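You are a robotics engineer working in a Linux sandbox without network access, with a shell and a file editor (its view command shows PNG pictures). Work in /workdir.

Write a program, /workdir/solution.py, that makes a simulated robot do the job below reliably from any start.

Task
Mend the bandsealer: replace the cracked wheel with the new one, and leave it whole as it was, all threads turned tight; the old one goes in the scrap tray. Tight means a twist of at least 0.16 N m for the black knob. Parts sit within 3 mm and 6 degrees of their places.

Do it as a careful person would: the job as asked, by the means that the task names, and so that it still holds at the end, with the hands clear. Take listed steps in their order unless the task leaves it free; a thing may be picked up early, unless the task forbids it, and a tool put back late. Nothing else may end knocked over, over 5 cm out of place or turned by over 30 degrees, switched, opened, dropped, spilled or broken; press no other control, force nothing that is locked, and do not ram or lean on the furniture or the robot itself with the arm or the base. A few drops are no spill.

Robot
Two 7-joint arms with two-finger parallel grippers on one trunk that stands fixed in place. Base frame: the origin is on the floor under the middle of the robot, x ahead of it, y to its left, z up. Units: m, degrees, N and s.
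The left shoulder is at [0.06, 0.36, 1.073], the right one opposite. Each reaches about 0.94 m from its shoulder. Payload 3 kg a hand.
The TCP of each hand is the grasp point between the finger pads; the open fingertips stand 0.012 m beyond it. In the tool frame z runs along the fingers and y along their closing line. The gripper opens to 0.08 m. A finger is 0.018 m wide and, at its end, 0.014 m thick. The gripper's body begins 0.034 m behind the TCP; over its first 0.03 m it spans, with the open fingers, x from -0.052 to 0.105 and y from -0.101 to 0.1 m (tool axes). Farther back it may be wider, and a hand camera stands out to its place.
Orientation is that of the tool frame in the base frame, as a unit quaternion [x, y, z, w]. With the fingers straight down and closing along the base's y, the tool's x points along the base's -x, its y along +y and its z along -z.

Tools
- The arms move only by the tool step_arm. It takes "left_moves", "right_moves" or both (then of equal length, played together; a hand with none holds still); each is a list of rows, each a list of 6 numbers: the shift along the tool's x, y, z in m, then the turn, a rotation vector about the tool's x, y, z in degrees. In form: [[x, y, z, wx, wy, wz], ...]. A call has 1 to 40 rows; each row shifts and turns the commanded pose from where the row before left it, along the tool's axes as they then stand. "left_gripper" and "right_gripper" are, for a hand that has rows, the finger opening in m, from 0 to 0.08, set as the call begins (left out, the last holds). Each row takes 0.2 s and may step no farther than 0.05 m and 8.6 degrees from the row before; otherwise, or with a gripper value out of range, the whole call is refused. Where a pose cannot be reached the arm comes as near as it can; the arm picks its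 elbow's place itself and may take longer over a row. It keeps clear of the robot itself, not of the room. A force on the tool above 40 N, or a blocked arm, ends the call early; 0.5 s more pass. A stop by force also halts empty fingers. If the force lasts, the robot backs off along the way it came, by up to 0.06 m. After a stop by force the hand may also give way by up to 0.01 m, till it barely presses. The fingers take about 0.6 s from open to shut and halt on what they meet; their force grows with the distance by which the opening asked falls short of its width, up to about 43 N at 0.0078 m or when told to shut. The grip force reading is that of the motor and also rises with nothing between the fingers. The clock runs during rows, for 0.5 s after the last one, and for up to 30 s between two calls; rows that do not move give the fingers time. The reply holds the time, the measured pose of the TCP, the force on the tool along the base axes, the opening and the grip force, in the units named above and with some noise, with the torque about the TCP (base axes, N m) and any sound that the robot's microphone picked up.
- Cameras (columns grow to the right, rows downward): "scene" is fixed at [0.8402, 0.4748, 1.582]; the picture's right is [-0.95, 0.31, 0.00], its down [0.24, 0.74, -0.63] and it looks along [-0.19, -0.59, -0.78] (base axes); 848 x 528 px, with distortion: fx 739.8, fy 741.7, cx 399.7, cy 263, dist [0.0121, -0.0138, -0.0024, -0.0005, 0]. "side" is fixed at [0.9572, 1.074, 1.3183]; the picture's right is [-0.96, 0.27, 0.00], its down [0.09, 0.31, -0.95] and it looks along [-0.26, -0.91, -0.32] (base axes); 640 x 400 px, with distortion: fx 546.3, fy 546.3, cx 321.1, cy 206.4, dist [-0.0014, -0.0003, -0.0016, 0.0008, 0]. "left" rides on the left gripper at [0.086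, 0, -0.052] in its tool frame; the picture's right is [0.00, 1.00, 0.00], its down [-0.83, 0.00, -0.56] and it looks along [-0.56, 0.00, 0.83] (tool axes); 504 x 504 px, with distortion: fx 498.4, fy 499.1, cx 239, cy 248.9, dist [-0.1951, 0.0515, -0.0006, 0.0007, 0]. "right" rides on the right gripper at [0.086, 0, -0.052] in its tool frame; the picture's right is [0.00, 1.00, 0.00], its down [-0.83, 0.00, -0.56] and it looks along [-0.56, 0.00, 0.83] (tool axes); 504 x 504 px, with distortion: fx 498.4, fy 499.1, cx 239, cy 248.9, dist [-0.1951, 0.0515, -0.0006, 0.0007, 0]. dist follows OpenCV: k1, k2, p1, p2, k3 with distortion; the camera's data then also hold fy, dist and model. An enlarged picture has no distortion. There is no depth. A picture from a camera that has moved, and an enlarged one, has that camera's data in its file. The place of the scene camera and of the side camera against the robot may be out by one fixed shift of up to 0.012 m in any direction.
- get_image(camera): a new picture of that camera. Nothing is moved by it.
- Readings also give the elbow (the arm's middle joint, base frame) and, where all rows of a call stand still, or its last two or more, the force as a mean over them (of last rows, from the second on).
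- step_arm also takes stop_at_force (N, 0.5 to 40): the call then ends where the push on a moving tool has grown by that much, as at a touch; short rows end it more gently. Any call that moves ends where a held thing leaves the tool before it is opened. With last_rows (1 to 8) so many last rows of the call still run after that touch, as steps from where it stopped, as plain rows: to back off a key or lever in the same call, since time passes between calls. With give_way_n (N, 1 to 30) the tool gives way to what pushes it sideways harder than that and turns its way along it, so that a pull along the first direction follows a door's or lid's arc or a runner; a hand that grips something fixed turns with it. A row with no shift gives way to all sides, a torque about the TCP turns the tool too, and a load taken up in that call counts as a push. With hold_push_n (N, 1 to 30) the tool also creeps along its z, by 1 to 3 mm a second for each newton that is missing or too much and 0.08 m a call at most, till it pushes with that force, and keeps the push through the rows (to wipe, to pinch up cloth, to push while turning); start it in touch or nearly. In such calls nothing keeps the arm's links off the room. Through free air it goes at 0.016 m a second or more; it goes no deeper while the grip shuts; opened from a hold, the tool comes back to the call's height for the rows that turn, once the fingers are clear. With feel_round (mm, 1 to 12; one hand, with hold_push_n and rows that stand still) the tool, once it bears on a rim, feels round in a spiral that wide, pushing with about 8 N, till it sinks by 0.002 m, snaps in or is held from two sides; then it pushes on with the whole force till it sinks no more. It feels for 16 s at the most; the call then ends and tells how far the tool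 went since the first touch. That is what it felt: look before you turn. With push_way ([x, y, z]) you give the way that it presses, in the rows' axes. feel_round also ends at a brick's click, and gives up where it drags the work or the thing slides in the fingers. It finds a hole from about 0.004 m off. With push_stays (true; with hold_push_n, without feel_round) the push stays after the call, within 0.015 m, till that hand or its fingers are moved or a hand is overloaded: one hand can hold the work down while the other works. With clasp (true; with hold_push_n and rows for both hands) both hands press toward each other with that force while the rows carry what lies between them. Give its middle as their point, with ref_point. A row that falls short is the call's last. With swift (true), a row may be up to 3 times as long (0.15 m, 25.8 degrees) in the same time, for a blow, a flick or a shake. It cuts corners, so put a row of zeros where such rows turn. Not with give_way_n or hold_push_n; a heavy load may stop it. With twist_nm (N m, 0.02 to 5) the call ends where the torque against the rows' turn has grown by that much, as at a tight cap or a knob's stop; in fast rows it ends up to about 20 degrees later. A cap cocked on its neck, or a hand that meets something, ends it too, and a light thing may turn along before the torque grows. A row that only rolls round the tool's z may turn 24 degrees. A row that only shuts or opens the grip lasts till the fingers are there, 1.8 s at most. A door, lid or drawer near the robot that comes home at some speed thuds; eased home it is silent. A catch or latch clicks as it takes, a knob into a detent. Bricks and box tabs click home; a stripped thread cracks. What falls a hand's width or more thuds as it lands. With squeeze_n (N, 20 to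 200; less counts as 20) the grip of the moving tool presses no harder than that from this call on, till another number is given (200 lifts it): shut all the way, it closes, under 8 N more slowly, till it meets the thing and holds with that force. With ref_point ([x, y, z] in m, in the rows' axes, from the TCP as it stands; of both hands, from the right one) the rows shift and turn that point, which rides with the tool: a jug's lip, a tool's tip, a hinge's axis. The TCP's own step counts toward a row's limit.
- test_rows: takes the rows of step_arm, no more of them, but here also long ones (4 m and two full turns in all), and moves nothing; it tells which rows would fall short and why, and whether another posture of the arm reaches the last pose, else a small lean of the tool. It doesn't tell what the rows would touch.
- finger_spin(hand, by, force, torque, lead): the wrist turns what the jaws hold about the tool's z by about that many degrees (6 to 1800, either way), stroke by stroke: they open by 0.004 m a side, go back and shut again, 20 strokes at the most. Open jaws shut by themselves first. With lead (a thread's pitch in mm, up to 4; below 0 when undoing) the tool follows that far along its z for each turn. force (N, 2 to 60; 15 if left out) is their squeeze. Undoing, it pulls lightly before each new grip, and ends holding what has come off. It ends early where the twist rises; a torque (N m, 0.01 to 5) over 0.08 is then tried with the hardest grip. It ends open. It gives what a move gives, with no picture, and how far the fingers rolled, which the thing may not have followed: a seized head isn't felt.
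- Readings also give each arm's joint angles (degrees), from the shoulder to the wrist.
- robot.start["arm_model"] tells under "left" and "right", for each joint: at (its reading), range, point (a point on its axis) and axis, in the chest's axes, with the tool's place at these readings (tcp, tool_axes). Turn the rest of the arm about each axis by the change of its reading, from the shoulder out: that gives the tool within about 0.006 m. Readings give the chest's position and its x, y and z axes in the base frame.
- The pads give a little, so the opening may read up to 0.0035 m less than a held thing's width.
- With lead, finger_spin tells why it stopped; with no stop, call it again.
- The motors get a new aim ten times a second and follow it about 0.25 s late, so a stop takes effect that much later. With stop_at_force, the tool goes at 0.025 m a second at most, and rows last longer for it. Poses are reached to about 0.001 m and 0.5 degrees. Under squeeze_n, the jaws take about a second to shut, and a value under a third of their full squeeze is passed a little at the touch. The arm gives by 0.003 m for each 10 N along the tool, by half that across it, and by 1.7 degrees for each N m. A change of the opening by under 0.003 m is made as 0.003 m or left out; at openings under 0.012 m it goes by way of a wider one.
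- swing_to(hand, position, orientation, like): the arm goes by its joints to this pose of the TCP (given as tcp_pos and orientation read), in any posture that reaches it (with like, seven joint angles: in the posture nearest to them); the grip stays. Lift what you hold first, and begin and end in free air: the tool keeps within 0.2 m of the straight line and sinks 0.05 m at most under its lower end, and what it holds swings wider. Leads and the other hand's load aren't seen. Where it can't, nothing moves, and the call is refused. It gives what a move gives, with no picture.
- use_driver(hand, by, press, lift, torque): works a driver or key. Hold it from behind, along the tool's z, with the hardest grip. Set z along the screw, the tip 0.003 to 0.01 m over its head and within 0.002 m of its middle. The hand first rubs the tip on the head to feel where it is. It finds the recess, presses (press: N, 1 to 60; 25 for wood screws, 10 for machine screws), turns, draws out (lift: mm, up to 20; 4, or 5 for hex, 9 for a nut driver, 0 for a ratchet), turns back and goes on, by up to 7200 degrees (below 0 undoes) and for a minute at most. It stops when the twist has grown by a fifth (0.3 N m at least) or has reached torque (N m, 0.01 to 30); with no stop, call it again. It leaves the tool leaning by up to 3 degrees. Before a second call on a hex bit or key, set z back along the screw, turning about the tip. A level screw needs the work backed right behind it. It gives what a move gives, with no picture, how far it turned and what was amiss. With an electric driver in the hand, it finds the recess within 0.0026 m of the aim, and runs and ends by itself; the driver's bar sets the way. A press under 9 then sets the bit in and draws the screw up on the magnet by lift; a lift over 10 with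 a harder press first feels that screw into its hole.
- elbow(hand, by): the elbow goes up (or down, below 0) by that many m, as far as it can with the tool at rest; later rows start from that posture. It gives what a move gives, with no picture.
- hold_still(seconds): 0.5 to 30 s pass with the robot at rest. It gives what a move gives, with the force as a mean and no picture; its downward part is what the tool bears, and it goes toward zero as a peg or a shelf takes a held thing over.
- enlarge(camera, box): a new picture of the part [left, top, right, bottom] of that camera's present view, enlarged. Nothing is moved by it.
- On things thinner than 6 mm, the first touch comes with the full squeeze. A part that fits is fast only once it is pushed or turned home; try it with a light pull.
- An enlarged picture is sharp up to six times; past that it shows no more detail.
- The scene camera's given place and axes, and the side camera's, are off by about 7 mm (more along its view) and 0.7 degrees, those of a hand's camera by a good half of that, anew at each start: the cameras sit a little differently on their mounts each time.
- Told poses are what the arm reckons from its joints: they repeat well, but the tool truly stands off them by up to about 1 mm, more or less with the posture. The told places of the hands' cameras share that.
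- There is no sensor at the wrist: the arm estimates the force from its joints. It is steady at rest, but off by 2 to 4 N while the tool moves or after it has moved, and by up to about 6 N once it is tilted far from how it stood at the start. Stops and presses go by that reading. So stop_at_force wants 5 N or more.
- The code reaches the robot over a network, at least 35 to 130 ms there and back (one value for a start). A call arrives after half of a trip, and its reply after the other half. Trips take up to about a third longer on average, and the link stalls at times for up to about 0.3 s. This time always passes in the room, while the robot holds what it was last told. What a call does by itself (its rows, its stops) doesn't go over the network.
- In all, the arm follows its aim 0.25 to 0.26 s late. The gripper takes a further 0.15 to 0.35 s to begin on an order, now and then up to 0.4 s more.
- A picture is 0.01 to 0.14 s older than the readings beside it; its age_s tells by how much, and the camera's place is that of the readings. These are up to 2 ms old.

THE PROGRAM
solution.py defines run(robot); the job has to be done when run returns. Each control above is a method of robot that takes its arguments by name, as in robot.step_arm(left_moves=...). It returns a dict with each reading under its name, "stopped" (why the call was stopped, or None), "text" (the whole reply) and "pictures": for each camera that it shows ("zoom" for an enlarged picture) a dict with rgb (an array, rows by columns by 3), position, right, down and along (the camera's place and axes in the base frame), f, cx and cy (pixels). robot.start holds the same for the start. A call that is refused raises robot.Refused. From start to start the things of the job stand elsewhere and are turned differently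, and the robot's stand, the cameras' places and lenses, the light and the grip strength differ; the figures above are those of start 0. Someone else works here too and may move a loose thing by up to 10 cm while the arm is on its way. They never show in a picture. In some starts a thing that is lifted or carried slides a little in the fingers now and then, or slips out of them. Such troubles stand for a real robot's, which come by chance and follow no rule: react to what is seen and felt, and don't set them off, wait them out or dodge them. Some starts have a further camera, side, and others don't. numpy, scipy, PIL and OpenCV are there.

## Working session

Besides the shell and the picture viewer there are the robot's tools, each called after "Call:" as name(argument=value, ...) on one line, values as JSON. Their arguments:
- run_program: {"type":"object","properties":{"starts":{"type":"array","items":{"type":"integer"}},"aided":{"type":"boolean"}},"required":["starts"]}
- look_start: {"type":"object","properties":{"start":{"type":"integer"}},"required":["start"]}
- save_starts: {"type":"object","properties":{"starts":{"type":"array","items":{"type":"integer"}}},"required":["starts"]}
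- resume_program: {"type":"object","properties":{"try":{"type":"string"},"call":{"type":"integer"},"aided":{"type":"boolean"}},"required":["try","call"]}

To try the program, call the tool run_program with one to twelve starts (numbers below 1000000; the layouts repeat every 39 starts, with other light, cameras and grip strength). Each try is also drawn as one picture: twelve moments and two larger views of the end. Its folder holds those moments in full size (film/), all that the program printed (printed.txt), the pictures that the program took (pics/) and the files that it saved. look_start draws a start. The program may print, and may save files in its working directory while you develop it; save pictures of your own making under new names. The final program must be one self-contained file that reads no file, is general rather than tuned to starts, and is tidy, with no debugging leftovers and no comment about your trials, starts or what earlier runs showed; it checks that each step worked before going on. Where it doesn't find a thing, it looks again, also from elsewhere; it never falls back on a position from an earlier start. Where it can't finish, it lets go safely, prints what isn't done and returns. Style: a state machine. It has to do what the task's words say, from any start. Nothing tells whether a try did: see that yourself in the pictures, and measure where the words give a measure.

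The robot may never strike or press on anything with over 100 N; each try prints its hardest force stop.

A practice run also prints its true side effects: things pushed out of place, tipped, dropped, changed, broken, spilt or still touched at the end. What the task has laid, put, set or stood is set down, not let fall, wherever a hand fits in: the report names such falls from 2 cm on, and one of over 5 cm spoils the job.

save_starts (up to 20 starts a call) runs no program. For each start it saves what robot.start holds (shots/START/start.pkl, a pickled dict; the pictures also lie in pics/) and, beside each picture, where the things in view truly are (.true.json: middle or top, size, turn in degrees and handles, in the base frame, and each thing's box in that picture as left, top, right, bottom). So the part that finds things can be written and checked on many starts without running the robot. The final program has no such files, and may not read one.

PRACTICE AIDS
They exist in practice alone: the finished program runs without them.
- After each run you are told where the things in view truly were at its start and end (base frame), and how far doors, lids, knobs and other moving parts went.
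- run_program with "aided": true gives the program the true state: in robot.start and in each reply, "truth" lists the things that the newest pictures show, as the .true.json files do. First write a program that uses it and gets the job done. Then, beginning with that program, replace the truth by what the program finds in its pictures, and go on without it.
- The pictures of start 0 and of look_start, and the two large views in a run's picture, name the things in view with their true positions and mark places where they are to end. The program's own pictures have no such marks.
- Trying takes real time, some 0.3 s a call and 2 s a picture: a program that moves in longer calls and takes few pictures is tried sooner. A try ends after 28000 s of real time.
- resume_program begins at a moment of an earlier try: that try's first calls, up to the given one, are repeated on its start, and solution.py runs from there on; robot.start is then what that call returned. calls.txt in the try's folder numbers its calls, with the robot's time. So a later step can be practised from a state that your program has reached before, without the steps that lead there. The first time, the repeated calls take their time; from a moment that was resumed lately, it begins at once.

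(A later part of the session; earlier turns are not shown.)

```bash
cd /workdir && cat src/e_room.py src/f_job.py
```

```text
# -------------------------------------------------------------------------------------- clearance

def box_skin(box, spacing):
    """Points spread over the faces of a box (x from, x to, y from, y to, z from, z to)."""
    low, high = np.reshape(box, (3, 2)).T
    axes = [np.linspace(a, b, 2 + int((b - a) / spacing)) for a, b in zip(low, high)]
    points = np.stack(np.meshgrid(*axes), -1).reshape(-1, 3)
    return points[((points == low) | (points == high)).any(1)]


def hand_skin(opening):
    finger = np.array([[x, opening / 2 + share * np.interp(z, *FINGER_TAPER), z]
                       for x in (-0.01, 0, 0.01) for share in (0, 0.5, 1) for z in np.linspace(-0.034, 0.012, 8)])
    return np.vstack([finger, finger * [1, -1, 1], *(box_skin(box, 0.013) for box in HAND_BOXES)])


class Room:
    """Heights of all that stands on the bench, on a grid in the sealer's frame."""
    CELL, HALF, LEVELS = 0.002, 0.55, 190

    def __init__(self):
        self.points = np.zeros((0, 3))  # what stereo has shown, in the base frame
        self.grid = Plan((0, 0), self.HALF, self.CELL).at(0.0)
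        self.to_sealer = self.heights = self.distance = None

    def cells(self, points):
        """Grid indices (level, row, column) of points in the sealer's frame."""
        index = np.rint((points - [-self.HALF, -self.HALF, BENCH_Z]) / self.CELL).astype(int)
        return tuple(np.moveaxis(np.clip(index, 0, [len(self.grid) - 1] * 2 + [self.LEVELS - 1]), -1, 0)[::-1])

    def strange_things(self):
        """Heights of what stereo has shown beside the sealer, taller than any loose part."""
        x, y, z = (points := apply(self.to_sealer, self.points)).T
        beside = np.maximum.reduce([DECK_BOX[0] - x, x - DECK_BOX[1], DECK_BOX[2] - y, y - DECK_BOX[3]]) > 0.025
        points = points[beside & (z > BENCH_Z + 0.048) & (np.maximum(abs(x), abs(y)) < self.HALF)]
        heights = np.full(self.grid.shape[:2], BENCH_Z, np.float32)
        np.maximum.at(heights, self.cells(points)[1:], points[:, 2] + 0.006)
        heights = cv2.morphologyEx(heights, cv2.MORPH_CLOSE, np.ones((21, 21)))
        return cv2.dilate(heights, cv2.getStructuringElement(cv2.MORPH_ELLIPSE, (5, 5)))

    def update(self, sealer, tray, parts):
        """Work out the distance to the nearest thing. Height over a thing counts threefold."""
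        self.to_sealer = inverse(sealer)
        heights, x, y = self.strange_things(), self.grid[..., 0], self.grid[..., 1]
        solids = [((x >= x0) & (x <= x1) & (y >= y0) & (y <= y1), top) for x0, x1, y0, y1, top in SEALER_BOXES]
        posts = SEALER_POSTS + [(apply(self.to_sealer, part.pose[:3, 3]), part.radius) for part in parts]
        solids += [(np.hypot(x - top[0], y - top[1]) <= radius, top[2]) for top, radius in posts]
        if tray is not None:
            outside = (abs(apply(inverse(tray) @ sealer, self.grid)[..., :2]) - TRAY_HALF).max(2)
            solids.append(((outside < 0.002) & (outside > -TRAY_WALL - 0.001), BENCH_Z + TRAY_H))
        for mask, top in solids:
            heights[mask] = np.maximum(heights[mask], top)
        if np.array_equal(heights, self.heights):
            return
        self.heights, self.distance, below = heights, np.zeros((self.LEVELS, *heights.shape), np.uint8), 0
        for level in range(1, self.LEVELS):
            free = (heights < BENCH_Z + level * self.CELL).astype(np.uint8)
            below = np.minimum(cv2.distanceTransform(free, cv2.DIST_L2, 5), below + 3)
            self.distance[level] = np.minimum(below * self.CELL * 1000, 255)

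    def gap(self, points):
        return self.distance[self.cells(apply(self.to_sealer, points))] / 1000

    def hidden(self, cameras, point, radius):
        """The share of a ring round a point that each camera cannot see."""
        ends = point + circle(radius, 0.006, 6)
        sights = np.linspace(cameras[..., None, :3, 3], ends, 50)
        return (self.gap(sights).min(0) == 0).mean(-1)

    def clearance(self, hand, tools, skin):
        """For a list of tool poses, the least gap of the skin's points, the wrist and the forearm."""
        points = skin @ tools[:, :3, :3].transpose(0, 2, 1) + tools[:, None, :3, 3]
        wrist = hand.wrist(tools)
        arm = [tools[:, :3, 3] - back * tools[:, :3, 2] for back in (0.13, 0.17, 0.21)]
        arm += [wrist + along * unit(hand.shoulder - wrist) for along in (0.0, 0.06, 0.12)]
        return np.minimum(self.gap(points).min(1), self.gap(np.array(arm)).min(0) - 0.062)

    def cost(self, hand, tools, skin):
        """The cost of tool poses at which a part is taken or left, with the way in and out."""
        shape, tools = tools.shape[:-2], tools.reshape(-1, 4, 4)
        lifted = tools.copy()
        lifted[:, 2, 3] = np.maximum(tools[:, 2, 3], 0.05 - self.to_sealer[2, 3])
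        cost = np.max([hand.strain(poses) for poses in (tools, backed(tools), lifted)], 0)
        fit = np.isfinite(cost)
        gap = np.min([self.clearance(hand, backed(tools[fit], back), skin) for back in (0, 0.015, 0.035, HOVER)], 0)
        cost[fit] += np.where(gap > 0.003, (np.maximum(0.02 - gap, 0) / 0.008) ** 2, np.inf)
        return cost.reshape(shape)


# ---------------------------------------------------------------------------- looking and handling

@dataclass
class Berth:
    """Where a part may be taken or left: at one of some places, turned by any multiple of step."""
    places: list
    step: int = 10
    play: float = LEAVE_PLAY
    lean: float = None  # given for the shaft, where only the fitter works and leans by this at most


class Worker:
    """Knows where things are, and can look for, take and put down the loose parts."""

    def __init__(self, robot):
        readings = dict(robot.start)
        self.robot, self.room = robot, Room()
        self.hands = [Hand(robot, name, readings) for name in ("left", "right")]
        self.hand = self.fitter = None  # the hand in use, and the one that works at the shaft
        self.sealer = self.tray = None
        self.knob = Part("knob", "dark", spot_knob, knob_outline, KNOB_R, KNOB_H, 45, 0.005)
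        self.old = Part("cracked wheel", "brown", spot_wheel, wheel_outline, WHEEL_R, WHEEL_H, 90, 0.002)
        self.new = Part("new wheel", "red", spot_wheel, wheel_outline, WHEEL_R, WHEEL_H, 90, 0.002)

    @property
    def bench(self):
        return USUAL_BENCH if self.sealer is None else self.sealer[2, 3] + BENCH_Z

    @property
    def floors(self):
        """The heights on which a part may stand: the bench, the deck, and the tops of what is on the deck."""
        return self.sealer[2, 3] + np.array([BENCH_Z, DECK_Z, 0.002])

    def on_shaft(self, place):
        return np.linalg.norm(place[:2, 3] - self.sealer[:2, 3]) < 0.005

    def over_shaft(self, height):
        """The tool upright on the shaft's axis, with its camera on the side away from the drive wheel."""
        return self.sealer @ tool_pose(height * UP, 90)

    def handiest(self, point):
        return min(self.hands, key=lambda hand: abs(np.linalg.norm(point[:2] - hand.shoulder[:2]) - 0.52))

    def map_room(self, without=None):
        parts = [part for part in (self.knob, self.old, self.new)
                 if part not in (without, self.hand.part) and part.pose is not None]
        self.room.update(self.sealer, self.tray, parts)

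    # Getting about.

    def use(self, hand):
        """Work with this hand from now on; the other one waits at its own side."""
        if hand is not self.hand:
            self.hand = self.hand or next(other for other in self.hands if other is not hand)
            self.park()
            self.hand = hand

    def park(self):
        self.travel(tool_pose(self.hand.shoulder + [0.3, 0.1 * np.sign(self.hand.shoulder[1]), 0.08], 0))

    def travel(self, goal):
        """Go to a pose in free air, rising on the way as far as the things in between require."""
        for corner in [goal] if self.sealer is None else self.way_to(goal):
            distance, angle = apart(self.hand.tool, corner)
            if distance > 0.002 or angle > 1:
                self.hand.go(corner)

    def way_to(self, goal):
        hand, start = self.hand, self.hand.tool
        self.map_room()
        for height in np.arange(min(start[2, 3], goal[2, 3]), self.bench + HIGH + 0.06, 0.01):
            first, last = (raised(end, max(height - end[2, 3], 0)) for end in (start, goal))
            if self.room.clearance(hand, raised(hand.path(first, last, 0.01), -0.008), hand.skin).min() > 0.012:
                return first, last, goal
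        raise Setback("there is no clear way")

    # Looking.

    def overlook(self, point, attempt=0, height=HIGH):
        """A picture of a place from above; further attempts look from other sides."""
        hand = self.hand
        tools = np.array([tool_pose([0, 0, 0], yaw, lean) for yaw in YAWS for lean in range(-20, 31, 10)])
        cameras = tools @ hand.mount
        length = (self.bench + height + cameras[:, 2, 3] - point[2]) / -cameras[:, 2, 2]
        tools[:, :3, 3] = point - length[:, None] * cameras[:, :3, 2] - cameras[:, :3, 3]
        side = np.degrees(np.arctan2(*(point[:2] - FRONT)[::-1])) + (0, 50, -50)[attempt % 3]
        cost = hand.strain(tools) + (wrap(yaw_of(tools) - side) / 40) ** 2 + (3 * length / height - 4) ** 2
        cost += (np.linalg.norm(tools[:, :2, 3] - FRONT, axis=1) / 0.3) ** 4
        if self.sealer is not None:
            self.map_room()
            cost += 10 * self.room.hidden(tools @ hand.mount, point, 0.035)
            cost[self.room.clearance(hand, tools, hand.skin) < 0.05] = np.inf
        if np.isfinite(cost.min()):
            if not hand.part:
                hand.open(0.06)
            self.travel(tools[cost.argmin()])
        return hand.view()

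    def scan(self, view):
        """Add what a view shows to the map, with two more pictures from close by."""
        views, inward = [view], np.append(unit(self.hand.shoulder[:2] - view.tool[:2, 3]), 0)
        back = unit(view.tool[:3, 0] * [1, 1, 0])
        for shift in (0.04 * np.cross(UP, inward) + 0.01 * UP, 0.035 * back + 0.025 * UP):
            self.hand.move(pose(shift) @ view.tool)
            views.append(self.hand.view())
        self.room.points = np.vstack([self.room.points, stereo_points(views)])

    def leads(self, last, spot):
        """Places worth a look: the last known one, what the fixed cameras suggest, the whole bench."""
        if last is not None:
            yield np.append(last[:2], self.bench)
        middle = FRONT + [0.2, 0] if self.sealer is None else self.sealer[:2, 3]
        cameras = [name for name in ("scene", "side") if name in self.robot.start["pictures"]]
        views = [View(self.robot.get_image(camera=name)["pictures"][name]) for name in cameras]
        spots = [item for view in views for item in spot(view, Plan(middle, 0.6, 0.003))]
        for _, point in sorted(spots, key=lambda item: -item[0])[:4]:
            yield point
        for x, y in ((0, 0), (0, 0.25), (0, -0.25), (0.22, 0.12), (0.22, -0.12), (-0.22, 0.12), (-0.22, -0.12)):
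            yield np.append(middle + [x, y], self.bench)

    def find_sealer(self):
        def spot(view, plan):
            return [(score, frame[:3, 3]) for score, frame in spot_sealer(view, plan, USUAL_BENCH - BENCH_Z)]

        for attempt, point in enumerate(self.leads(None, spot)):
            self.use(self.handiest(point))
            view = self.overlook(point, attempt)
            for _, guess in spot_sealer(view, Plan(point, 0.3), USUAL_BENCH - BENCH_Z):
                found, share = fit_outline(view, guess, sealer_outline, [0.01] * 3 + [0.3, 0.3, 5],
                                           (0.008, 0.005, 0.003, 0.001, 0.001))
                if share > 0.55:
                    self.sealer = levelled(found)
                    return
        raise Setback("the sealer is not to be seen")

    def find_tray(self):
        def spot(view, plan):
            score, frame = spot_tray(view, plan, self.bench)
            return [(score, frame[:3, 3])] if score > 0.2 else []

        for attempt, point in enumerate(self.leads(None if self.tray is None else self.tray[:3, 3], spot)):
            view = self.overlook(point, attempt)
            score, frame = spot_tray(view, Plan(point, 0.3), self.bench)
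            if score > 0.6:
                self.tray = frame
                return view
        raise Setback("the scrap tray is not to be seen")

    def find(self, part):
        """Where a part is. If that is not known, search from high up and then look closer."""
        def spot(view, plan):
            return [item for floor in self.floors for item in part.spot(view, plan, floor + part.height, part.colour)]

        if part.pose is not None:
            return part.pose
        for attempt, point in enumerate(self.leads(part.last, spot)):
            view = self.overlook(point, attempt)
            found = part.detect(view, Plan(point, 0.3), self.floors)
            if found:
                self.scan(view)
                self.map_room()
            for candidate in [place for place in found if self.room.hidden(view.camera, place[:3, 3], 0.01) < 0.6][:2]:
                closer, part.pose = self.overlook(candidate[:3, 3], height=LOW), candidate
                self.refine(part, closer)
                if part.pose is not None:
                    self.scan(closer)
                    return part.pose
        raise Setback(f"the {part.name} is not to be seen")

    def refine(self, part, view=None):
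        """Measure a part from close by. Tells whether it is about where it was thought to be."""
        view, expected = view or self.hand.view(), part.pose
        found, share = part.measure(view, expected)
        if share < 0.6:
            found = next(iter(part.detect(view, Plan(expected[:2, 3], 0.12), [expected[2, 3] - part.height])), None)
        if found is None:
            part.lose(expected)
            return False
        part.pose = levelled(found)
        distance, angle = apart(expected, part.pose)
        return distance < 0.004 and (angle < 8 or part is self.knob)

    # Choosing grips.

    def costs(self, hand, part, berth, tools):
        """What it costs a hand to serve a berth with each of these tool poses."""
        cost = self.room.cost(hand, tools, hand_skin(2 * part.radius + berth.play))
        if berth.lean is None:
            return cost
        turned = wrap(yaw_of(tools) - yaw_of(self.over_shaft(0)))
        allowed = (hand is self.fitter) & (abs(turned) < 50) & (tilt_of(tools) > 180 - berth.lean)
        return np.where(allowed, cost + (turned / 45) ** 2, np.inf)

    def grip_costs(self, hand, part, berth, rows=PLAIN_ROWS):
        """The cost of each grip on a part at a berth."""
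        tools = np.array([backed(place, part.depth) @ GRIPS[rows] for place in berth.places])
        costs, stride = self.costs(hand, part, berth, tools).min(0), berth.step // YAWS.step
        return np.min([np.roll(costs, shift, 1) for shift in range(0, len(YAWS), stride)], 0)

    def rests(self, part):
        """Free places to leave a part: on the deck, or on the bench between it and the sealer."""
        corners = apply(self.sealer, [[x, y, BENCH_Z] for x in DECK_BOX[:2] for y in DECK_BOX[2:4]])
        ways = np.linspace(np.append(part.pose[:2, 3], self.bench), corners, 4, endpoint=False)[1:].reshape(-1, 3)
        places = [yawed(yaw_of(self.sealer), foot + part.height * UP) for foot in [*apply(self.sealer, DECK_RESTS), *ways]]
        return [place for place in places if self.room.gap(apply(raised(place, 0.012), part.foot)).min() > 0.003]

    def plan(self, part, berth):
        """The hand and tool pose to take a part to a berth, and the resting place on the way if one is needed."""
        def taking(hand, place, rows=PLAIN_ROWS):
            here = Berth([place], 360, TAKE_PLAY, 25 if self.on_shaft(place) else None)
            hovering = backed(backed(place, part.depth) @ GRIPS[rows]) @ hand.mount
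            blind = 10 * self.room.hidden(hovering, place[:3, 3], part.radius)
            return self.grip_costs(hand, part, here, rows) + GRIP_COSTS[rows] + blind + (hand is not self.hand)

        self.map_room(without=part)
        there = {hand: self.grip_costs(hand, part, berth) for hand in self.hands}
        options = [(taking(hand, part.pose) + there[hand], PLAIN_ROWS, hand, None) for hand in self.hands]
        if min(option[0].min() for option in options) > 12:
            onwards = [(Berth([place], 90), min((taking(hand, place) + there[hand]).min() for hand in self.hands))
                       for place in self.rests(part)]
            for hand in self.hands:
                here = taking(hand, part.pose, ALL_ROWS)
                rows = here.min(1).argsort()[:8]
                options += [(here[rows] + self.grip_costs(hand, part, rest, rows) + onward + 3, rows, hand, rest)
                            for rest, onward in onwards if np.isfinite(here.min() + onward)]
        costs, rows, hand, rest = min(options, key=lambda option: option[0].min())
        if not np.isfinite(costs.min()):
            raise Setback(f"the {part.name} cannot be reached")
        return hand, backed(part.pose, part.depth) @ GRIPS[rows].reshape(-1, 4, 4)[costs.argmin()], rest

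    # Handling.

    def approach(self, hand, part, tool):
        """Bring the open fingers round a part. Tells whether it stayed in its place meanwhile."""
        offset = pose(tool[:3, 3] - part.pose[:3, 3], tool[:3, :3])
        self.use(hand)
        if not hand.calibrated:
            self.overlook(part.pose[:3, 3])
        hand.open(2 * part.radius + TAKE_PLAY)
        self.travel(backed(tool))
        if not self.refine(part):
            return False
        tool = pose(part.pose[:3, 3]) @ offset
        hand.go(backed(tool, 0.035))
        hand.go(tool, 0.005, TOUCH)
        hand.settle(tool, 0.001)
        if self.room.hidden(tool @ hand.mount, part.pose[:3, 3], part.radius) > 0 or self.refine(part):
            return True
        hand.go(backed(tool))
        return False

    def lift(self, part):
        """Close the fingers on a part, and draw it up off the shaft and away from what stands close by."""
        hand = self.hand
        hand.grip(0.0)
        if abs(hand.opening - 2 * part.radius) > 0.004:
            part.lose(part.pose)
            raise Setback(f"the fingers did not close on the {part.name}")
        hand.part, hand.held = part, inverse(hand.tool) @ part.pose
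        stud = self.sealer[2, 3] + STUD_TOP - part.pose[2, 3] + part.height
        hand.go(raised(hand.tool, 0.012 + max(stud, 0) * self.on_shaft(part.pose)), 0.005, PULL)
        self.map_room()
        tools = np.array([pose(shift) @ hand.tool for shift in [(0, 0, 0), *circle(0.012, 0, 12)]])
        gaps = np.minimum(self.room.clearance(hand, tools, hand.skin), 0.012) * np.isfinite(hand.strain(tools))
        if gaps.argmax():
            hand.go(tools[gaps.argmax()], 0.004, TOUCH)

    def reach_for(self, part, berth):
        """Get the open fingers round a part, in a grip fit for a berth. Gives the resting place, if one is needed."""
        for _ in range(4):
            self.find(part)
            hand, tool, rest = self.plan(part, berth)
            if self.approach(hand, part, tool):
                return rest
        raise Setback(f"the {part.name} does not stay in one place")

    def take(self, part, berth):
        """End up holding a part in a grip fit for a berth, changing grip or hand at a resting place if need be."""
        if self.hand.part is part:
            return
        for _ in range(3):
            rest = self.reach_for(part, berth)
            self.lift(part)
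            if rest is None:
                return
            self.put(self.carry(rest, 0.04))
        raise Setback(f"there is no good grip on the {part.name}")

    def gauge(self):
        """Measure how the part sits in the fingers, which it may have slid or swung in. Tells whether it is as thought."""
        hand, view, fits = self.hand, self.hand.view(), []
        for swing, slide in product((0, 15, -15, 30, -30, 45, -45), (0, 0.005, -0.005)):
            guess = hand.tool @ pose(slide * UP, turn("y", swing)) @ hand.held
            fits.append(hand.part.measure(view, guess, 0.002, 3.0))
            if fits[-1][1] > 0.7:
                break
        found, share = max(fits, key=lambda fit: fit[1])
        if share < 0.5:
            return True
        change = inverse(hand.tool @ hand.held) @ found
        hand.held = hand.held @ (change if tilt_of(change) > 2 else levelled(change))
        distance, angle = apart(np.eye(4), change)
        return distance < 0.004 and angle < 4

    def carry(self, berth, height):
        """Bring the held part to a height over a berth. Gives the pose at which it is to be left."""
        hand = self.hand
        goals = np.array([place @ yawed(angle) for place in berth.places for angle in range(0, 360, berth.step)])
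        self.map_room()
        for _ in range(3):
            tools = goals @ inverse(hand.held)
            cost = self.costs(hand, hand.part, berth, tools) + (hand.turn_between(hand.tool, tools) / 200) ** 2
            cost += np.linalg.norm(tools[:, :3, 3] - hand.tool[:3, 3], axis=1) / 0.1
            if not np.isfinite(cost.min()):
                break
            self.travel(raised(tools[cost.argmin()], height))
            if self.gauge():
                return goals[cost.argmin()]
        raise Setback(f"the {hand.part.name} cannot be put down as it is held")

    def put(self, goal):
        """Let the held part down to a pose, feeling for what is under it, and leave it there."""
        hand = self.hand
        tool = goal @ inverse(hand.held)
        hand.go(raised(tool, 0.035))
        if hand.move(raised(tool, 0.006), 0.005, TOUCH):
            hand.move(raised(tool, -0.006), 0.002, TOUCH)
        if hand.tool[2, 3] > tool[2, 3] + 0.014:
            raise Setback(f"something is in the {hand.part.name}'s way")
        self.release()

    def slip_over(self, goal, mouth):
        """Lower the held part over the stud to a pose; the close fit begins at the height mouth above that."""
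        hand = self.hand
        tool = goal @ inverse(hand.held)
        clear = self.sealer[2, 3] + STUD_TOP - goal[2, 3] + hand.part.height + 0.004
        for height in sorted({clear, mouth + 0.004}, reverse=True):
            hand.go(raised(tool, height), 0.003, TOUCH)
            hand.settle(raised(tool, height), 0.0005)
        hand.move(raised(tool, -0.002), 0.002, TOUCH)
        if hand.tool[2, 3] > tool[2, 3] + 0.003:
            down = (hand.tool[:3, :3].T @ -UP).tolist()
            hand.step([STILL] * 2, hold_push_n=12, feel_round=3, push_way=down)
        if hand.tool[2, 3] > tool[2, 3] + 0.003:
            raise Setback(f"the {hand.part.name} does not go down over the shaft")

    def release(self):
        """Open the fingers, draw back and look where the part stands."""
        hand, part = self.hand, self.hand.part
        part.pose, hand.part = levelled(hand.tool @ hand.held), None
        hand.open(2 * part.radius + LEAVE_PLAY)
        hand.go(backed(hand.tool), 0.015)
        self.refine(part)
```

```bash
cd /workdir && cat src/g_job.py src/z_debug.py
```

```text
# ---------------------------------------------------------------------------------------- the job

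class State(Enum):
    SURVEY = "look over the bench"
    UNSCREW = "unscrew the knob"
    PARK_KNOB = "put the knob aside"
    PULL_OLD = "pull the cracked wheel off"
    SCRAP_OLD = "put the cracked wheel in the scrap tray"
    FIT_NEW = "put the new wheel on the shaft"
    START_KNOB = "start the knob on its thread"
    TIGHTEN = "turn the knob tight"
    CHECK = "check the work"
    RECOVER = "draw back and free the hand"
    GIVE_UP = "let go safely"
    END = "end"


STEPS = list(State)[:list(State).index(State.RECOVER)]


class Job(Worker):
    """Each state is the method of the same name, which gives the next state or raises a Setback."""

    def __init__(self, robot):
        super().__init__(robot)
        self.state = self.step = State.SURVEY  # step: the one of the STEPS that is being worked on
        self.visits = Counter()
        self.shaft = None  # the pose of a seated wheel, as the fitter's camera saw the cracked one
        self.seat = None  # the height of the tight knob, as it saw that

    def run(self):
        while self.state is not State.END:
            if self.state in STEPS:
                self.step = self.state
                self.visits[self.step] += 1
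                if self.visits[self.step] > TRIES:
                    self.state = State.GIVE_UP
            try:
                self.state = getattr(self, self.state.name.lower())()
            except (Setback, self.robot.Refused) as setback:
                print(f"Could not {self.state.value}: {setback}.")
                self.state = {State.RECOVER: self.step, State.GIVE_UP: State.END}.get(self.state, State.RECOVER)

    def survey(self):
        """Find all that the job needs before anything is taken apart."""
        self.find_sealer()
        self.fitter = self.handiest(self.sealer[:3, 3])
        self.old.pose, self.knob.pose = self.sealer, raised(self.sealer, KNOB_H)
        self.use(self.fitter)
        self.scan(self.overlook(apply(self.sealer, [0, 0.12, DECK_Z])))
        self.find(self.new)
        self.scan(self.find_tray())
        self.travel(self.over_shaft(0.11))
        found, share = fit_outline(self.hand.view(), self.sealer, sealer_outline, [0.005] * 3 + [0.3, 0.3, 2])
        if share < 0.55 or not self.hand.calibrated:
            raise Setback("the sealer could not be measured")
        self.sealer = levelled(found)
        self.old.pose, self.knob.pose = self.sealer, raised(self.sealer, KNOB_H)
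        return State.UNSCREW

    def unscrew(self):
        if not self.on_shaft(self.find(self.knob)):
            return State.PARK_KNOB
        self.reach_knob()
        self.seat = self.seat or self.knob.pose[2, 3]
        for _ in range(6):
            self.spin(-720)
            if self.hand.opening < 2 * KNOB_R + 0.003:
                self.lift(self.knob)
                return State.PARK_KNOB
            self.align_knob()
        raise Setback("it does not come off its thread")

    def park_knob(self):
        berth = Berth([self.sealer @ pose(KNOB_REST + KNOB_H * UP)])
        self.take(self.knob, berth)
        self.put(self.carry(berth, 0.04))
        if apart(self.find(self.knob), berth.places[0])[0] > 0.01:
            raise Setback("it does not stand where it was put")
        return State.PULL_OLD

    def pull_old(self):
        if self.shaft is None:
            self.reach_for(self.old, self.tray_berth())
            self.shaft = self.old.pose
            self.lift(self.old)
        return State.SCRAP_OLD

    def scrap_old(self):
        if self.hand.part or not self.in_tray(self.find(self.old)):
            self.take(self.old, self.tray_berth())
            self.put(self.carry_to_tray())
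        if not self.in_tray(self.find(self.old)):
            raise Setback("it lies outside the tray")
        return State.FIT_NEW

    def fit_new(self):
        if not self.seated(self.find(self.new)):
            berth = Berth([self.shaft], 90, lean=25)
            self.take(self.new, berth)
            self.slip_over(self.carry(berth, WHEEL_H + STUD_TOP + 0.012), WHEEL_H)
            self.release()
        if not self.seated(self.find(self.new)):
            raise Setback("it does not sit on its seat")
        return State.START_KNOB

    def start_knob(self):
        if not self.on_shaft(self.find(self.knob)):
            berth = Berth([raised(self.shaft, KNOB_H + THREAD_LENGTH)], lean=4)
            self.take(self.knob, berth)
            self.slip_over(self.carry(berth, 0.02), STUD_TOP - THREAD_LENGTH)
            self.knob.pose, self.hand.part = levelled(self.hand.tool @ self.hand.held), None
            self.spin(360, torque=TIGHT)
        return State.TIGHTEN

    def tighten(self):
        if not self.on_shaft(self.find(self.knob)):
            return State.START_KNOB
        self.reach_knob()
        for _ in range(7):
            tight = "torque asked" in self.spin(720, torque=TIGHT)
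            self.align_knob()
            if tight and self.knob.pose[2, 3] < self.seat + 0.0015:
                self.hand.go(backed(self.hand.tool))
                return State.CHECK
            if tight:
                self.spin(-360)
                raise Setback("it binds above its seat")
        raise Setback("it does not come tight")

    def check(self):
        """The wheel and the knob were measured on the shaft; the scrap is looked at once more."""
        self.refine(self.old, self.find_tray())
        if not self.in_tray(self.find(self.old)):
            return State.SCRAP_OLD
        self.park()
        print("The new wheel is on, the knob is tight, and the cracked wheel lies in the scrap tray.")
        return State.END

    def recover(self):
        hand = self.hand
        if not hand.part:
            hand.open(min(hand.opening + 0.004, 0.08))
        if hand.tool[2, 3] < self.bench + LOW:
            hand.move(raised(hand.tool, 0.04), 0.005, PULL)
        if hand.part:
            self.gauge()
            self.map_room()
            self.put(self.carry(Berth(self.rests(hand.part)), 0.04))
        return self.step

    def give_up(self):
        print("Not done: " + "; ".join(step.value for step in STEPS[STEPS.index(self.step):]) + ".")
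        if self.hand.part:
            self.hand.move(raised(self.hand.tool, self.bench - self.hand.tool[2, 3]), 0.004, TOUCH)
            self.release()
        self.park()
        return State.END

    # The knob on its stud.

    def reach_knob(self):
        """Bring the fitter's open fingers round the knob, unless they are there."""
        self.use(self.fitter)
        if apart(self.hand.tool, self.knob.pose)[0] > 0.012:
            self.hand.open(2 * KNOB_R + TAKE_PLAY)
            self.travel(self.over_shaft(self.knob.pose[2, 3] - self.sealer[2, 3] + 0.035))
        self.align_knob()

    def align_knob(self):
        """Measure the knob, and set the tool upright on its axis at the gripping depth."""
        self.refine(self.knob)
        if self.knob.pose is None or not self.on_shaft(self.knob.pose):
            raise Setback("the knob is not on its stud")
        self.hand.go(pose(self.knob.pose[:3, 3] - self.knob.depth * UP, self.over_shaft(0)[:3, :3]), 0.005, TOUCH)

    def spin(self, by, **options):
        """Turn the knob along its thread. Gives the reason why that ended early, if it did."""
        hand, before = self.hand, self.hand.tool
        reply = hand.call("finger_spin", hand=hand.name, by=by, force=25, lead=np.sign(by) * THREAD_PITCH, **options)
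        self.knob.pose = pose(hand.tool[:3, 3] - before[:3, 3]) @ self.knob.pose
        return reply["stopped"] or ""

    # The wheels' places.

    def seated(self, place):
        return apart(place, self.shaft)[0] < 0.003

    def in_tray(self, place):
        x, y, z = apply(inverse(self.tray) @ place, -WHEEL_H / 2 * UP)
        return (np.abs([x, y]) < TRAY_HALF - WHEEL_H / 2).all() and z < TRAY_H + 0.005

    def tray_berth(self):
        spots = ((0, 0), (0, 0.012), (0, -0.012), (0.008, 0), (-0.008, 0))
        return Berth([self.tray @ pose([x, y, TRAY_WALL + WHEEL_H]) for x, y in spots])

    def carry_to_tray(self):
        """Bring the held wheel over the tray, following the tray if it has been moved."""
        for _ in range(4):
            goal = self.carry(self.tray_berth(), 0.1)
            score, tray = spot_tray(self.hand.view(), Plan(self.tray[:2, 3], 0.2), self.bench)
            if score < 0.6:
                self.find_tray()
                continue
            shift, turned = apart(tray, self.tray)[0], wrap(yaw_of(tray) - yaw_of(self.tray), 180)
            self.tray = tray
            if shift < 0.008 and abs(turned) < 10:
                return goal
        raise Setback("the tray does not stay in one place")


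def run(robot):
    Job(robot).run()


# ---- development layer
import pickle, sys, time as _t
_LOG = open("log.txt", "w"); _SH = []; _TR = {}; _N = [0]; _J = []
def _six(m): return np.r_[m[:3, 3] * 1000, Rotation.from_matrix(m[:3, :3]).as_rotvec(degrees=True)].round(1).tolist()
def _log(*a): print(*a, file=_LOG, flush=True)
class _Spy:
    def __init__(s, r): s._r = r; s.start = r.start; s.Refused = r.Refused
    def __getattr__(s, n):
        f = getattr(s._r, n)
        def g(**k):
            r = f(**k); _N[0] += 1
            for t in r.get("truth") or []: _TR[t["name"]] = t
            h = k.get("hand") or ("left" if "left_moves" in k else "right")
            if n in ("get_image", "enlarge"): _log(_N[0], n, k.get("camera"))
            elif n == "test_rows": _log(_N[0], n, r["text"][:200])
            else:
                extra = [l for l in r["text"].split("\n") if not l.startswith(("left_", "right_", "chest", "time", "left joints", "right joints", "stops so", "stopped"))]
                T = pose(r[h + "_tcp_pos"], Rotation.from_quat(r[h + "_orientation"]).as_matrix())
                _log(_N[0], n[:4], h[0], len(k.get(h + "_moves", [])), *[f"{a[-7:]}={b}" for a, b in k.items() if "moves" not in a and a != "hand"], "t", r["time"], r[h + "_tcp_pos"],
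                     "yaw %.1f lean %.1f" % (yaw_of(T), 180 - tilt_of(T)), "F", r[h + "_ft_force"], "Mz", r[h + "_moment"][2], "w", r[h + "_opening"], "q7", r[h + "_joint angles"][-1], (r["stopped"] or "")[:360], extra or "")
            return r
        return g
def _wrapm(cls, name, post):
    f = getattr(cls, name)
    def g(self, *a, **k):
        r = f(self, *a, **k); post(self, r, *a, **k); return r
    setattr(cls, name, g)
_TN = {"knob": "black knob"}
def _pm(part, r, view, guess, *a, **k):
    t = _TR.get(_TN.get(part.name, part.name)); e = ""
    if t:
        top = np.array(t["centre"]) + UP * part.height / 2
        e = "err %s yaw %.1f truetilt %s" % (((r[0][:3, 3] - top) * 1000).round(1).tolist(), wrap(yaw_of(r[0]) - t["yaw"] - (22.5 if part.name == "knob" else 0), part.symmetry), t["tilt"])
    _log("   measure", part.name, "share %.2f" % r[1], "d %.2f" % apart(view.camera, r[0])[0], "moved", _six(inverse(guess) @ r[0]), "tilt %.1f" % tilt_of(r[0]), e)
_wrapm(Part, "measure", _pm)
def _pv(h, v):
    _SH.append(dict(n=_N[0], hand=h.name, held=h.held if h.part else None, pic=h.readings["pictures"][h.name], tool=v.tool, opening=v.opening, mount=h.mount, truth=dict(_TR), state=_J[0].state.name))
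_wrapm(Hand, "view", _pv)
def _pp(w, r, part, berth):
    h, tool, rest = r; loc = inverse(part.pose) @ tool
    _log("   plan", part.name, h.name, "yaw(sealer) %.0f lean %.0f" % (yaw_of(inverse(w.sealer) @ tool), np.degrees(np.arcsin(tool[2, 0])) * -1), "off", (loc[:3, 3] * 1000).round().tolist(),
         "gap %.0f" % (1000 * w.room.clearance(h, tool[None], hand_skin(2 * part.radius + TAKE_PLAY))[0]), "strain %.1f" % h.strain(tool), rest and apply(inverse(w.sealer), rest.places[0][:3, 3]).round(3).tolist())
_wrapm(Worker, "plan", _pp)
_fo = fit_outline
def fit_outline(view, guess, outline, *a, **k):
    r = _fo(view, guess, outline, *a, **k)
    if outline in (sealer_outline, finger_outline): _log("   fit", outline.__name__, "share %.2f" % r[1], "moved", _six(inverse(guess) @ r[0]), "at", _six(r[0]))
    return r
_st = spot_tray
def spot_tray(view, plan, bench):
    r = _st(view, plan, bench); t = _TR.get("scrap tray")
    _log("   tray %.2f" % r[0], r[1] is not None and (r[1][:2, 3].round(3), round(float(yaw_of(r[1])))), t and (t["centre"], t["yaw"] % 180))
    return r
for _s in State:
    if hasattr(Job, _s.name.lower()):
        def _mk(name):
            f = getattr(Job, name)
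            def g(self):
                _log("==", name, "cpu %.0f" % _t.process_time())
                try: return f(self)
                except Setback as e: _log("!! setback", e); raise
            setattr(Job, name, g)
        _mk(_s.name.lower())
def run(robot):
    job = Job(_Spy(robot)); _J.append(job)
    try: job.run()
    finally:
        print(dict((k.name, v) for k, v in job.visits.items() if v != 1), job.state.name)
        pickle.dump(dict(shots=_SH, points=job.room.points, sealer=job.sealer, tray=job.tray), open("dump.pkl", "wb"))
```

Call:
run_program(starts=[5,10,27,26,20,34,42,31,38,14,7,23], aided=true)

```text
start 5: the program ran to its end; ended at 370 s after 101 calls; force stops 0; side effects: none; picture: runs/016_start5/film.png
truly, at the start (base frame, m): new wheel middle [0.788, 0.189, 0.752], turned 156.0 degrees; black knob middle [0.588, 0.134, 0.846], turned -135.0 degrees; cracked wheel middle [0.588, 0.134, 0.824], turned -135.0 degrees; band scrap top [0.527, -0.044, 0.744], turned -139.0 degrees; band sealer leaflet middle [0.815, -0.087, 0.873], turned -133.0 degrees; scrap tray middle [0.527, -0.044, 0.755], turned -139.0 degrees
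truly, at the end (base frame, m): new wheel middle [0.788, 0.189, 0.752], turned 156.0 degrees; black knob middle [0.598, 0.034, 0.816], turned -102.0 degrees; cracked wheel middle [0.527, -0.044, 0.756], turned 142.0 degrees; band scrap top [0.527, -0.044, 0.744], turned -139.0 degrees
Could not put the new wheel on the shaft: the new wheel cannot be reached.
Could not put the new wheel on the shaft: the new wheel cannot be reached.
Could not put the new wheel on the shaft: the new wheel cannot be reached.
Could not put the new wheel on the shaft: the new wheel cannot be reached.
Could not put the new wheel on the shaft: the new wheel cannot be reached.
Not done: put the new wheel on the shaft; start the knob on its thread; turn the knob tight; check the work.
{'FIT_NEW': 6} END

start 10: the program ran to its end; ended at 665 s after 197 calls; force stops 2, the hardest at 45 N; side effects: none; picture: runs/016_start10/film.png
truly, at the start (base frame, m): new wheel middle [0.942, 0.271, 0.752], turned -172.0 degrees; black knob middle [0.658, 0.063, 0.846], turned -135.0 degrees; cracked wheel middle [0.658, 0.063, 0.824], turned -135.0 degrees; band scrap top [0.598, -0.185, 0.744], turned -136.0 degrees; scrap tray middle [0.598, -0.185, 0.755], turned -136.0 degrees; band sealer leaflet middle [0.954, -0.153, 0.873], turned -127.0 degrees
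truly, at the end (base frame, m): new wheel middle [0.658, 0.064, 0.824], turned -44.0 degrees; black knob middle [0.658, 0.063, 0.846], turned -92.0 degrees; cracked wheel middle [0.6, -0.187, 0.756], turned 145.0 degrees; band scrap top [0.598, -0.185, 0.744], turned -136.0 degrees
Could not turn the knob tight: the knob is not on its stud.
Could not start the knob on its thread: the left hand stopped 22 mm short.
Could not draw back and free the hand: the left hand stopped 28 mm short.
Could not turn the knob tight: the knob is not on its stud.
Could not draw back and free the hand: the left hand stopped 24 mm short.
Could not start the knob on its thread: the knob slipped out of the fingers.
The new wheel is on, the knob is tight, and the cracked wheel lies in the scrap tray.
{'START_KNOB': 5, 'TIGHTEN': 5} END

start 27: the program ran to its end; ended at 633 s after 168 calls; force stops 0; side effects: none; picture: runs/016_start27/film.png
truly, at the start (base frame, m): new wheel middle [0.857, -0.366, 0.752], turned -106.0 degrees; black knob middle [0.66, -0.271, 0.846], turned 180.0 degrees; cracked wheel middle [0.66, -0.271, 0.824], turned -180.0 degrees; band scrap top [0.457, -0.393, 0.744], turned 154.0 degrees; scrap tray middle [0.457, -0.393, 0.755], turned 154.0 degrees
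truly, at the end (base frame, m): new wheel middle [0.66, -0.271, 0.824], turned 90.0 degrees; black knob middle [0.66, -0.271, 0.846], turned 177.0 degrees; cracked wheel middle [0.456, -0.394, 0.756], turned -117.0 degrees; band scrap top [0.457, -0.393, 0.744], turned 154.0 degrees; scrap tray middle [0.457, -0.393, 0.755], turned 154.0 degrees
Could not turn the knob tight: the knob is not on its stud.
The new wheel is on, the knob is tight, and the cracked wheel lies in the scrap tray.
{'TIGHTEN': 2} END

start 26: the program ran to its end; ended at 395 s after 115 calls; force stops 2, the hardest at 40 N; side effects: none; picture: runs/016_start26/film.png
truly, at the start (base frame, m): new wheel middle [0.923, 0.259, 0.752], turned -105.0 degrees; black knob middle [0.588, 0.134, 0.846], turned -135.0 degrees; cracked wheel middle [0.588, 0.134, 0.824], turned -135.0 degrees; band scrap top [0.548, -0.071, 0.744], turned -155.0 degrees; band sealer leaflet middle [0.804, -0.118, 0.873], turned -141.0 degrees; scrap tray middle [0.548, -0.071, 0.755], turned -155.0 degrees
truly, at the end (base frame, m): new wheel middle [0.923, 0.259, 0.752], turned -105.0 degrees; black knob middle [0.599, 0.032, 0.816], turned -102.0 degrees; cracked wheel middle [0.551, -0.075, 0.756], turned -106.0 degrees; band scrap top [0.549, -0.071, 0.744], turned -155.0 degrees
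Could not put the new wheel on the shaft: the left hand stopped 25 mm short.
Could not put the new wheel on the shaft: the left hand stopped 25 mm short.
Could not put the new wheel on the shaft: the left hand stopped 25 mm short.
Could not put the new wheel on the shaft: the left hand stopped 25 mm short.
Could not put the new wheel on the shaft: the left hand stopped 25 mm short.
Not done: put the new wheel on the shaft; start the knob on its thread; turn the knob tight; check the work.
{'FIT_NEW': 6} END

start 20: the program ran to its end; ended at 399 s after 116 calls; force stops 0; side effects: none; picture: runs/016_start20/film.png
truly, at the start (base frame, m): new wheel middle [0.817, 0.096, 0.752], turned -97.0 degrees; black knob middle [0.721, -0.19, 0.846], turned -90.0 degrees; cracked wheel middle [0.721, -0.19, 0.824], turned -90.0 degrees; band scrap top [0.799, -0.39, 0.744], turned -69.0 degrees
truly, at the end (base frame, m): new wheel middle [0.821, 0.039, 0.752], turned 177.0 degrees; black knob middle [0.799, -0.254, 0.816], turned 18.0 degrees; cracked wheel middle [0.801, -0.392, 0.756], turned -39.0 degrees; band scrap top [0.799, -0.39, 0.744], turned -69.0 degrees
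Could not put the new wheel on the shaft: the new wheel cannot be reached.
Could not put the new wheel on the shaft: the new wheel cannot be reached.
Could not put the new wheel on the shaft: the new wheel cannot be reached.
Could not put the new wheel on the shaft: the new wheel cannot be reached.
Could not put the new wheel on the shaft: the new wheel cannot be reached.
Not done: put the new wheel on the shaft; start the knob on its thread; turn the knob tight; check the work.
{'FIT_NEW': 6} END

start 34: the program ran to its end; ended at 795 s after 275 calls; force stops 0; side effects: none; picture: runs/016_start34/film.png
truly, at the start (base frame, m): new wheel middle [0.783, 0.171, 0.752], turned 132.0 degrees; black knob middle [0.721, -0.19, 0.846], turned -90.0 degrees; cracked wheel middle [0.721, -0.19, 0.824], turned -90.0 degrees; band scrap top [0.83, -0.351, 0.744], turned -107.0 degrees; scrap tray middle [0.83, -0.351, 0.755], turned -107.0 degrees
truly, at the end (base frame, m): new wheel middle [0.721, -0.19, 0.824], turned 179.0 degrees; black knob middle [0.721, -0.19, 0.846], turned 163.0 degrees; cracked wheel middle [0.835, -0.355, 0.756], turned -15.0 degrees; band scrap top [0.831, -0.351, 0.744], turned -107.0 degrees
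Could not check the work: the scrap tray is not to be seen.
Could not check the work: the scrap tray is not to be seen.
Could not check the work: the scrap tray is not to be seen.
Could not check the work: the scrap tray is not to be seen.
Could not check the work: the scrap tray is not to be seen.
Not done: check the work.
{'CHECK': 6} END

start 42: the program ran to its end; ended at 520 s after 172 calls; force stops 4, the hardest at 62 N; side effects: none; picture: runs/016_start42/film.png
truly, at the start (base frame, m): new wheel middle [0.525, -0.489, 0.752], turned 71.0 degrees; black knob middle [0.51, -0.321, 0.846], turned 180.0 degrees; cracked wheel middle [0.51, -0.321, 0.824], turned -180.0 degrees; band scrap top [0.365, -0.472, 0.744], turned -155.0 degrees; scrap tray middle [0.365, -0.472, 0.755], turned -155.0 degrees; band sealer leaflet middle [0.548, -0.724, 0.873], turned -179.0 degrees
truly, at the end (base frame, m): new wheel middle [0.51, -0.321, 0.824], turned -90.0 degrees; black knob middle [0.51, -0.353, 0.849], turned -76.0 degrees; cracked wheel middle [0.363, -0.474, 0.756], turned -125.0 degrees; band scrap top [0.366, -0.472, 0.744], turned -155.0 degrees; scrap tray middle [0.366, -0.472, 0.755], turned -155.0 degrees
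Could not start the knob on its thread: the knob slipped out of the fingers.
Could not start the knob on its thread: the right hand stopped 80 mm short.
Could not start the knob on its thread: the right hand stopped 79 mm short.
Could not start the knob on its thread: the right hand stopped 79 mm short.
Could not start the knob on its thread: the right hand stopped 78 mm short.
Not done: start the knob on its thread; turn the knob tight; check the work.
{'START_KNOB': 6} END

start 31: the program ran to its end; ended at 385 s after 105 calls; force stops 0; side effects: none; picture: runs/016_start31/film.png
truly, at the start (base frame, m): new wheel middle [0.77, -0.018, 0.752], turned 141.0 degrees; black knob middle [0.658, 0.063, 0.846], turned -135.0 degrees; cracked wheel middle [0.658, 0.063, 0.824], turned -135.0 degrees; band scrap top [0.673, -0.138, 0.744], turned -108.0 degrees; scrap tray middle [0.673, -0.138, 0.755], turned -108.0 degrees
truly, at the end (base frame, m): new wheel middle [0.77, -0.018, 0.752], turned 141.0 degrees; black knob middle [0.669, -0.038, 0.816], turned -162.0 degrees; cracked wheel middle [0.658, 0.063, 0.824], turned -135.0 degrees; band scrap top [0.673, -0.138, 0.744], turned -108.0 degrees
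Could not unscrew the knob: the knob is not on its stud.
Could not unscrew the knob: the knob is not on its stud.
Could not put the knob aside: the knob cannot be put down as it is held.
Could not draw back and free the hand: the knob cannot be put down as it is held.
Could not put the knob aside: the knob cannot be put down as it is held.
Could not draw back and free the hand: the knob cannot be put down as it is held.
Could not put the knob aside: the knob cannot be put down as it is held.
Could not draw back and free the hand: the knob cannot be put down as it is held.
Could not put the knob aside: the knob cannot be put down as it is held.
Could not draw back and free the hand: the knob cannot be put down as it is held.
Could not put the knob aside: the knob cannot be put down as it is held.
Could not draw back and free the hand: the knob cannot be put down as it is held.
Not done: put the knob aside; pull the cracked wheel off; put the cracked wheel in the scrap tray; put the new wheel on the shaft; start the knob on its thread; turn the knob tight; check the work.
{'UNSCREW': 3, 'PARK_KNOB': 6} END

start 38: the program ran to its end; ended at 678 s after 192 calls; force stops 5, the hardest at 48 N; side effects: none; picture: runs/016_start38/film.png
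truly, at the start (base frame, m): new wheel middle [0.784, -0.435, 0.752], turned 136.0 degrees; black knob middle [0.51, -0.321, 0.846], turned 180.0 degrees; cracked wheel middle [0.51, -0.321, 0.824], turned -180.0 degrees; band scrap top [0.34, -0.389, 0.744], turned -151.0 degrees; band sealer leaflet middle [0.457, -0.674, 0.873], turned -178.0 degrees; scrap tray middle [0.34, -0.389, 0.755], turned -151.0 degrees
truly, at the end (base frame, m): new wheel middle [0.51, -0.321, 0.824], turned 90.0 degrees; black knob middle [0.51, -0.321, 0.846], turned -57.0 degrees; cracked wheel middle [0.342, -0.392, 0.756], turned -99.0 degrees; band scrap top [0.34, -0.389, 0.744], turned -151.0 degrees; band sealer leaflet middle [0.457, -0.674, 0.873], turned -178.0 degrees; scrap tray middle [0.34, -0.389, 0.755], turned -151.0 degrees
Could not unscrew the knob: the knob is not on its stud.
Could not turn the knob tight: the knob is not on its stud.
Could not turn the knob tight: the knob is not on its stud.
Could not start the knob on its thread: the right hand stopped 23 mm short.
Could not draw back and free the hand: the right hand stopped 28 mm short.
Could not turn the knob tight: the knob is not on its stud.
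Could not draw back and free the hand: the right hand stopped 30 mm short.
Could not start the knob on its thread: the right hand stopped 24 mm short.
Could not draw back and free the hand: the right hand stopped 29 mm short.
Could not start the knob on its thread: the right hand stopped 19 mm short.
Could not draw back and free the hand: the knob slipped out of the fingers.
Not done: start the knob on its thread; turn the knob tight; check the work.
{'UNSCREW': 2, 'START_KNOB': 6, 'TIGHTEN': 5} END

start 14: the program ran to its end; ended at 555 s after 133 calls; force stops 0; side effects: none; picture: runs/016_start14/film.png
truly, at the start (base frame, m): new wheel middle [0.667, 0.163, 0.752], turned -74.0 degrees; black knob middle [0.658, 0.063, 0.846], turned -135.0 degrees; cracked wheel middle [0.658, 0.063, 0.824], turned -135.0 degrees; band scrap top [0.552, -0.116, 0.744], turned -105.0 degrees; scrap tray middle [0.552, -0.116, 0.755], turned -105.0 degrees; band sealer leaflet middle [0.91, -0.169, 0.873], turned -142.0 degrees
truly, at the end (base frame, m): new wheel middle [0.659, 0.063, 0.824], turned -44.0 degrees; black knob middle [0.658, 0.063, 0.846], turned -158.0 degrees; cracked wheel middle [0.555, -0.118, 0.756], turned 165.0 degrees; band scrap top [0.552, -0.115, 0.744], turned -105.0 degrees
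The new wheel is on, the knob is tight, and the cracked wheel lies in the scrap tray.
{} END

start 7: the program ran to its end; ended at 598 s after 159 calls; force stops 0; side effects: none; picture: runs/016_start7/film.png
truly, at the start (base frame, m): new wheel middle [0.902, 0.192, 0.752], turned -62.0 degrees; black knob middle [0.588, 0.134, 0.846], turned -135.0 degrees; cracked wheel middle [0.588, 0.134, 0.824], turned -135.0 degrees; band scrap top [0.548, -0.109, 0.744], turned -117.0 degrees; scrap tray middle [0.548, -0.109, 0.755], turned -117.0 degrees
truly, at the end (base frame, m): new wheel middle [0.588, 0.134, 0.824], turned -45.0 degrees; black knob middle [0.588, 0.134, 0.846], turned -128.0 degrees; cracked wheel middle [0.552, -0.111, 0.756], turned -97.0 degrees; band scrap top [0.548, -0.109, 0.744], turned -117.0 degrees
The new wheel is on, the knob is tight, and the cracked wheel lies in the scrap tray.
{} END

start 23: the program ran to its end; ended at 552 s after 130 calls; force stops 0; side effects: none; picture: runs/016_start23/film.png
truly, at the start (base frame, m): new wheel middle [0.897, 0.281, 0.752], turned 176.0 degrees; black knob middle [0.623, 0.099, 0.846], turned -135.0 degrees; cracked wheel middle [0.623, 0.099, 0.824], turned -135.0 degrees; band scrap top [0.508, -0.043, 0.744], turned -108.0 degrees; scrap tray middle [0.508, -0.043, 0.755], turned -108.0 degrees; band sealer leaflet middle [0.89, -0.02, 0.873], turned -146.0 degrees
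truly, at the end (base frame, m): new wheel middle [0.622, 0.099, 0.824], turned -44.0 degrees; black knob middle [0.623, 0.099, 0.846], turned -126.0 degrees; cracked wheel middle [0.511, -0.043, 0.756], turned 102.0 degrees; band scrap top [0.507, -0.044, 0.744], turned -108.0 degrees
The new wheel is on, the knob is tight, and the cracked wheel lies in the scrap tray.
{} END
```

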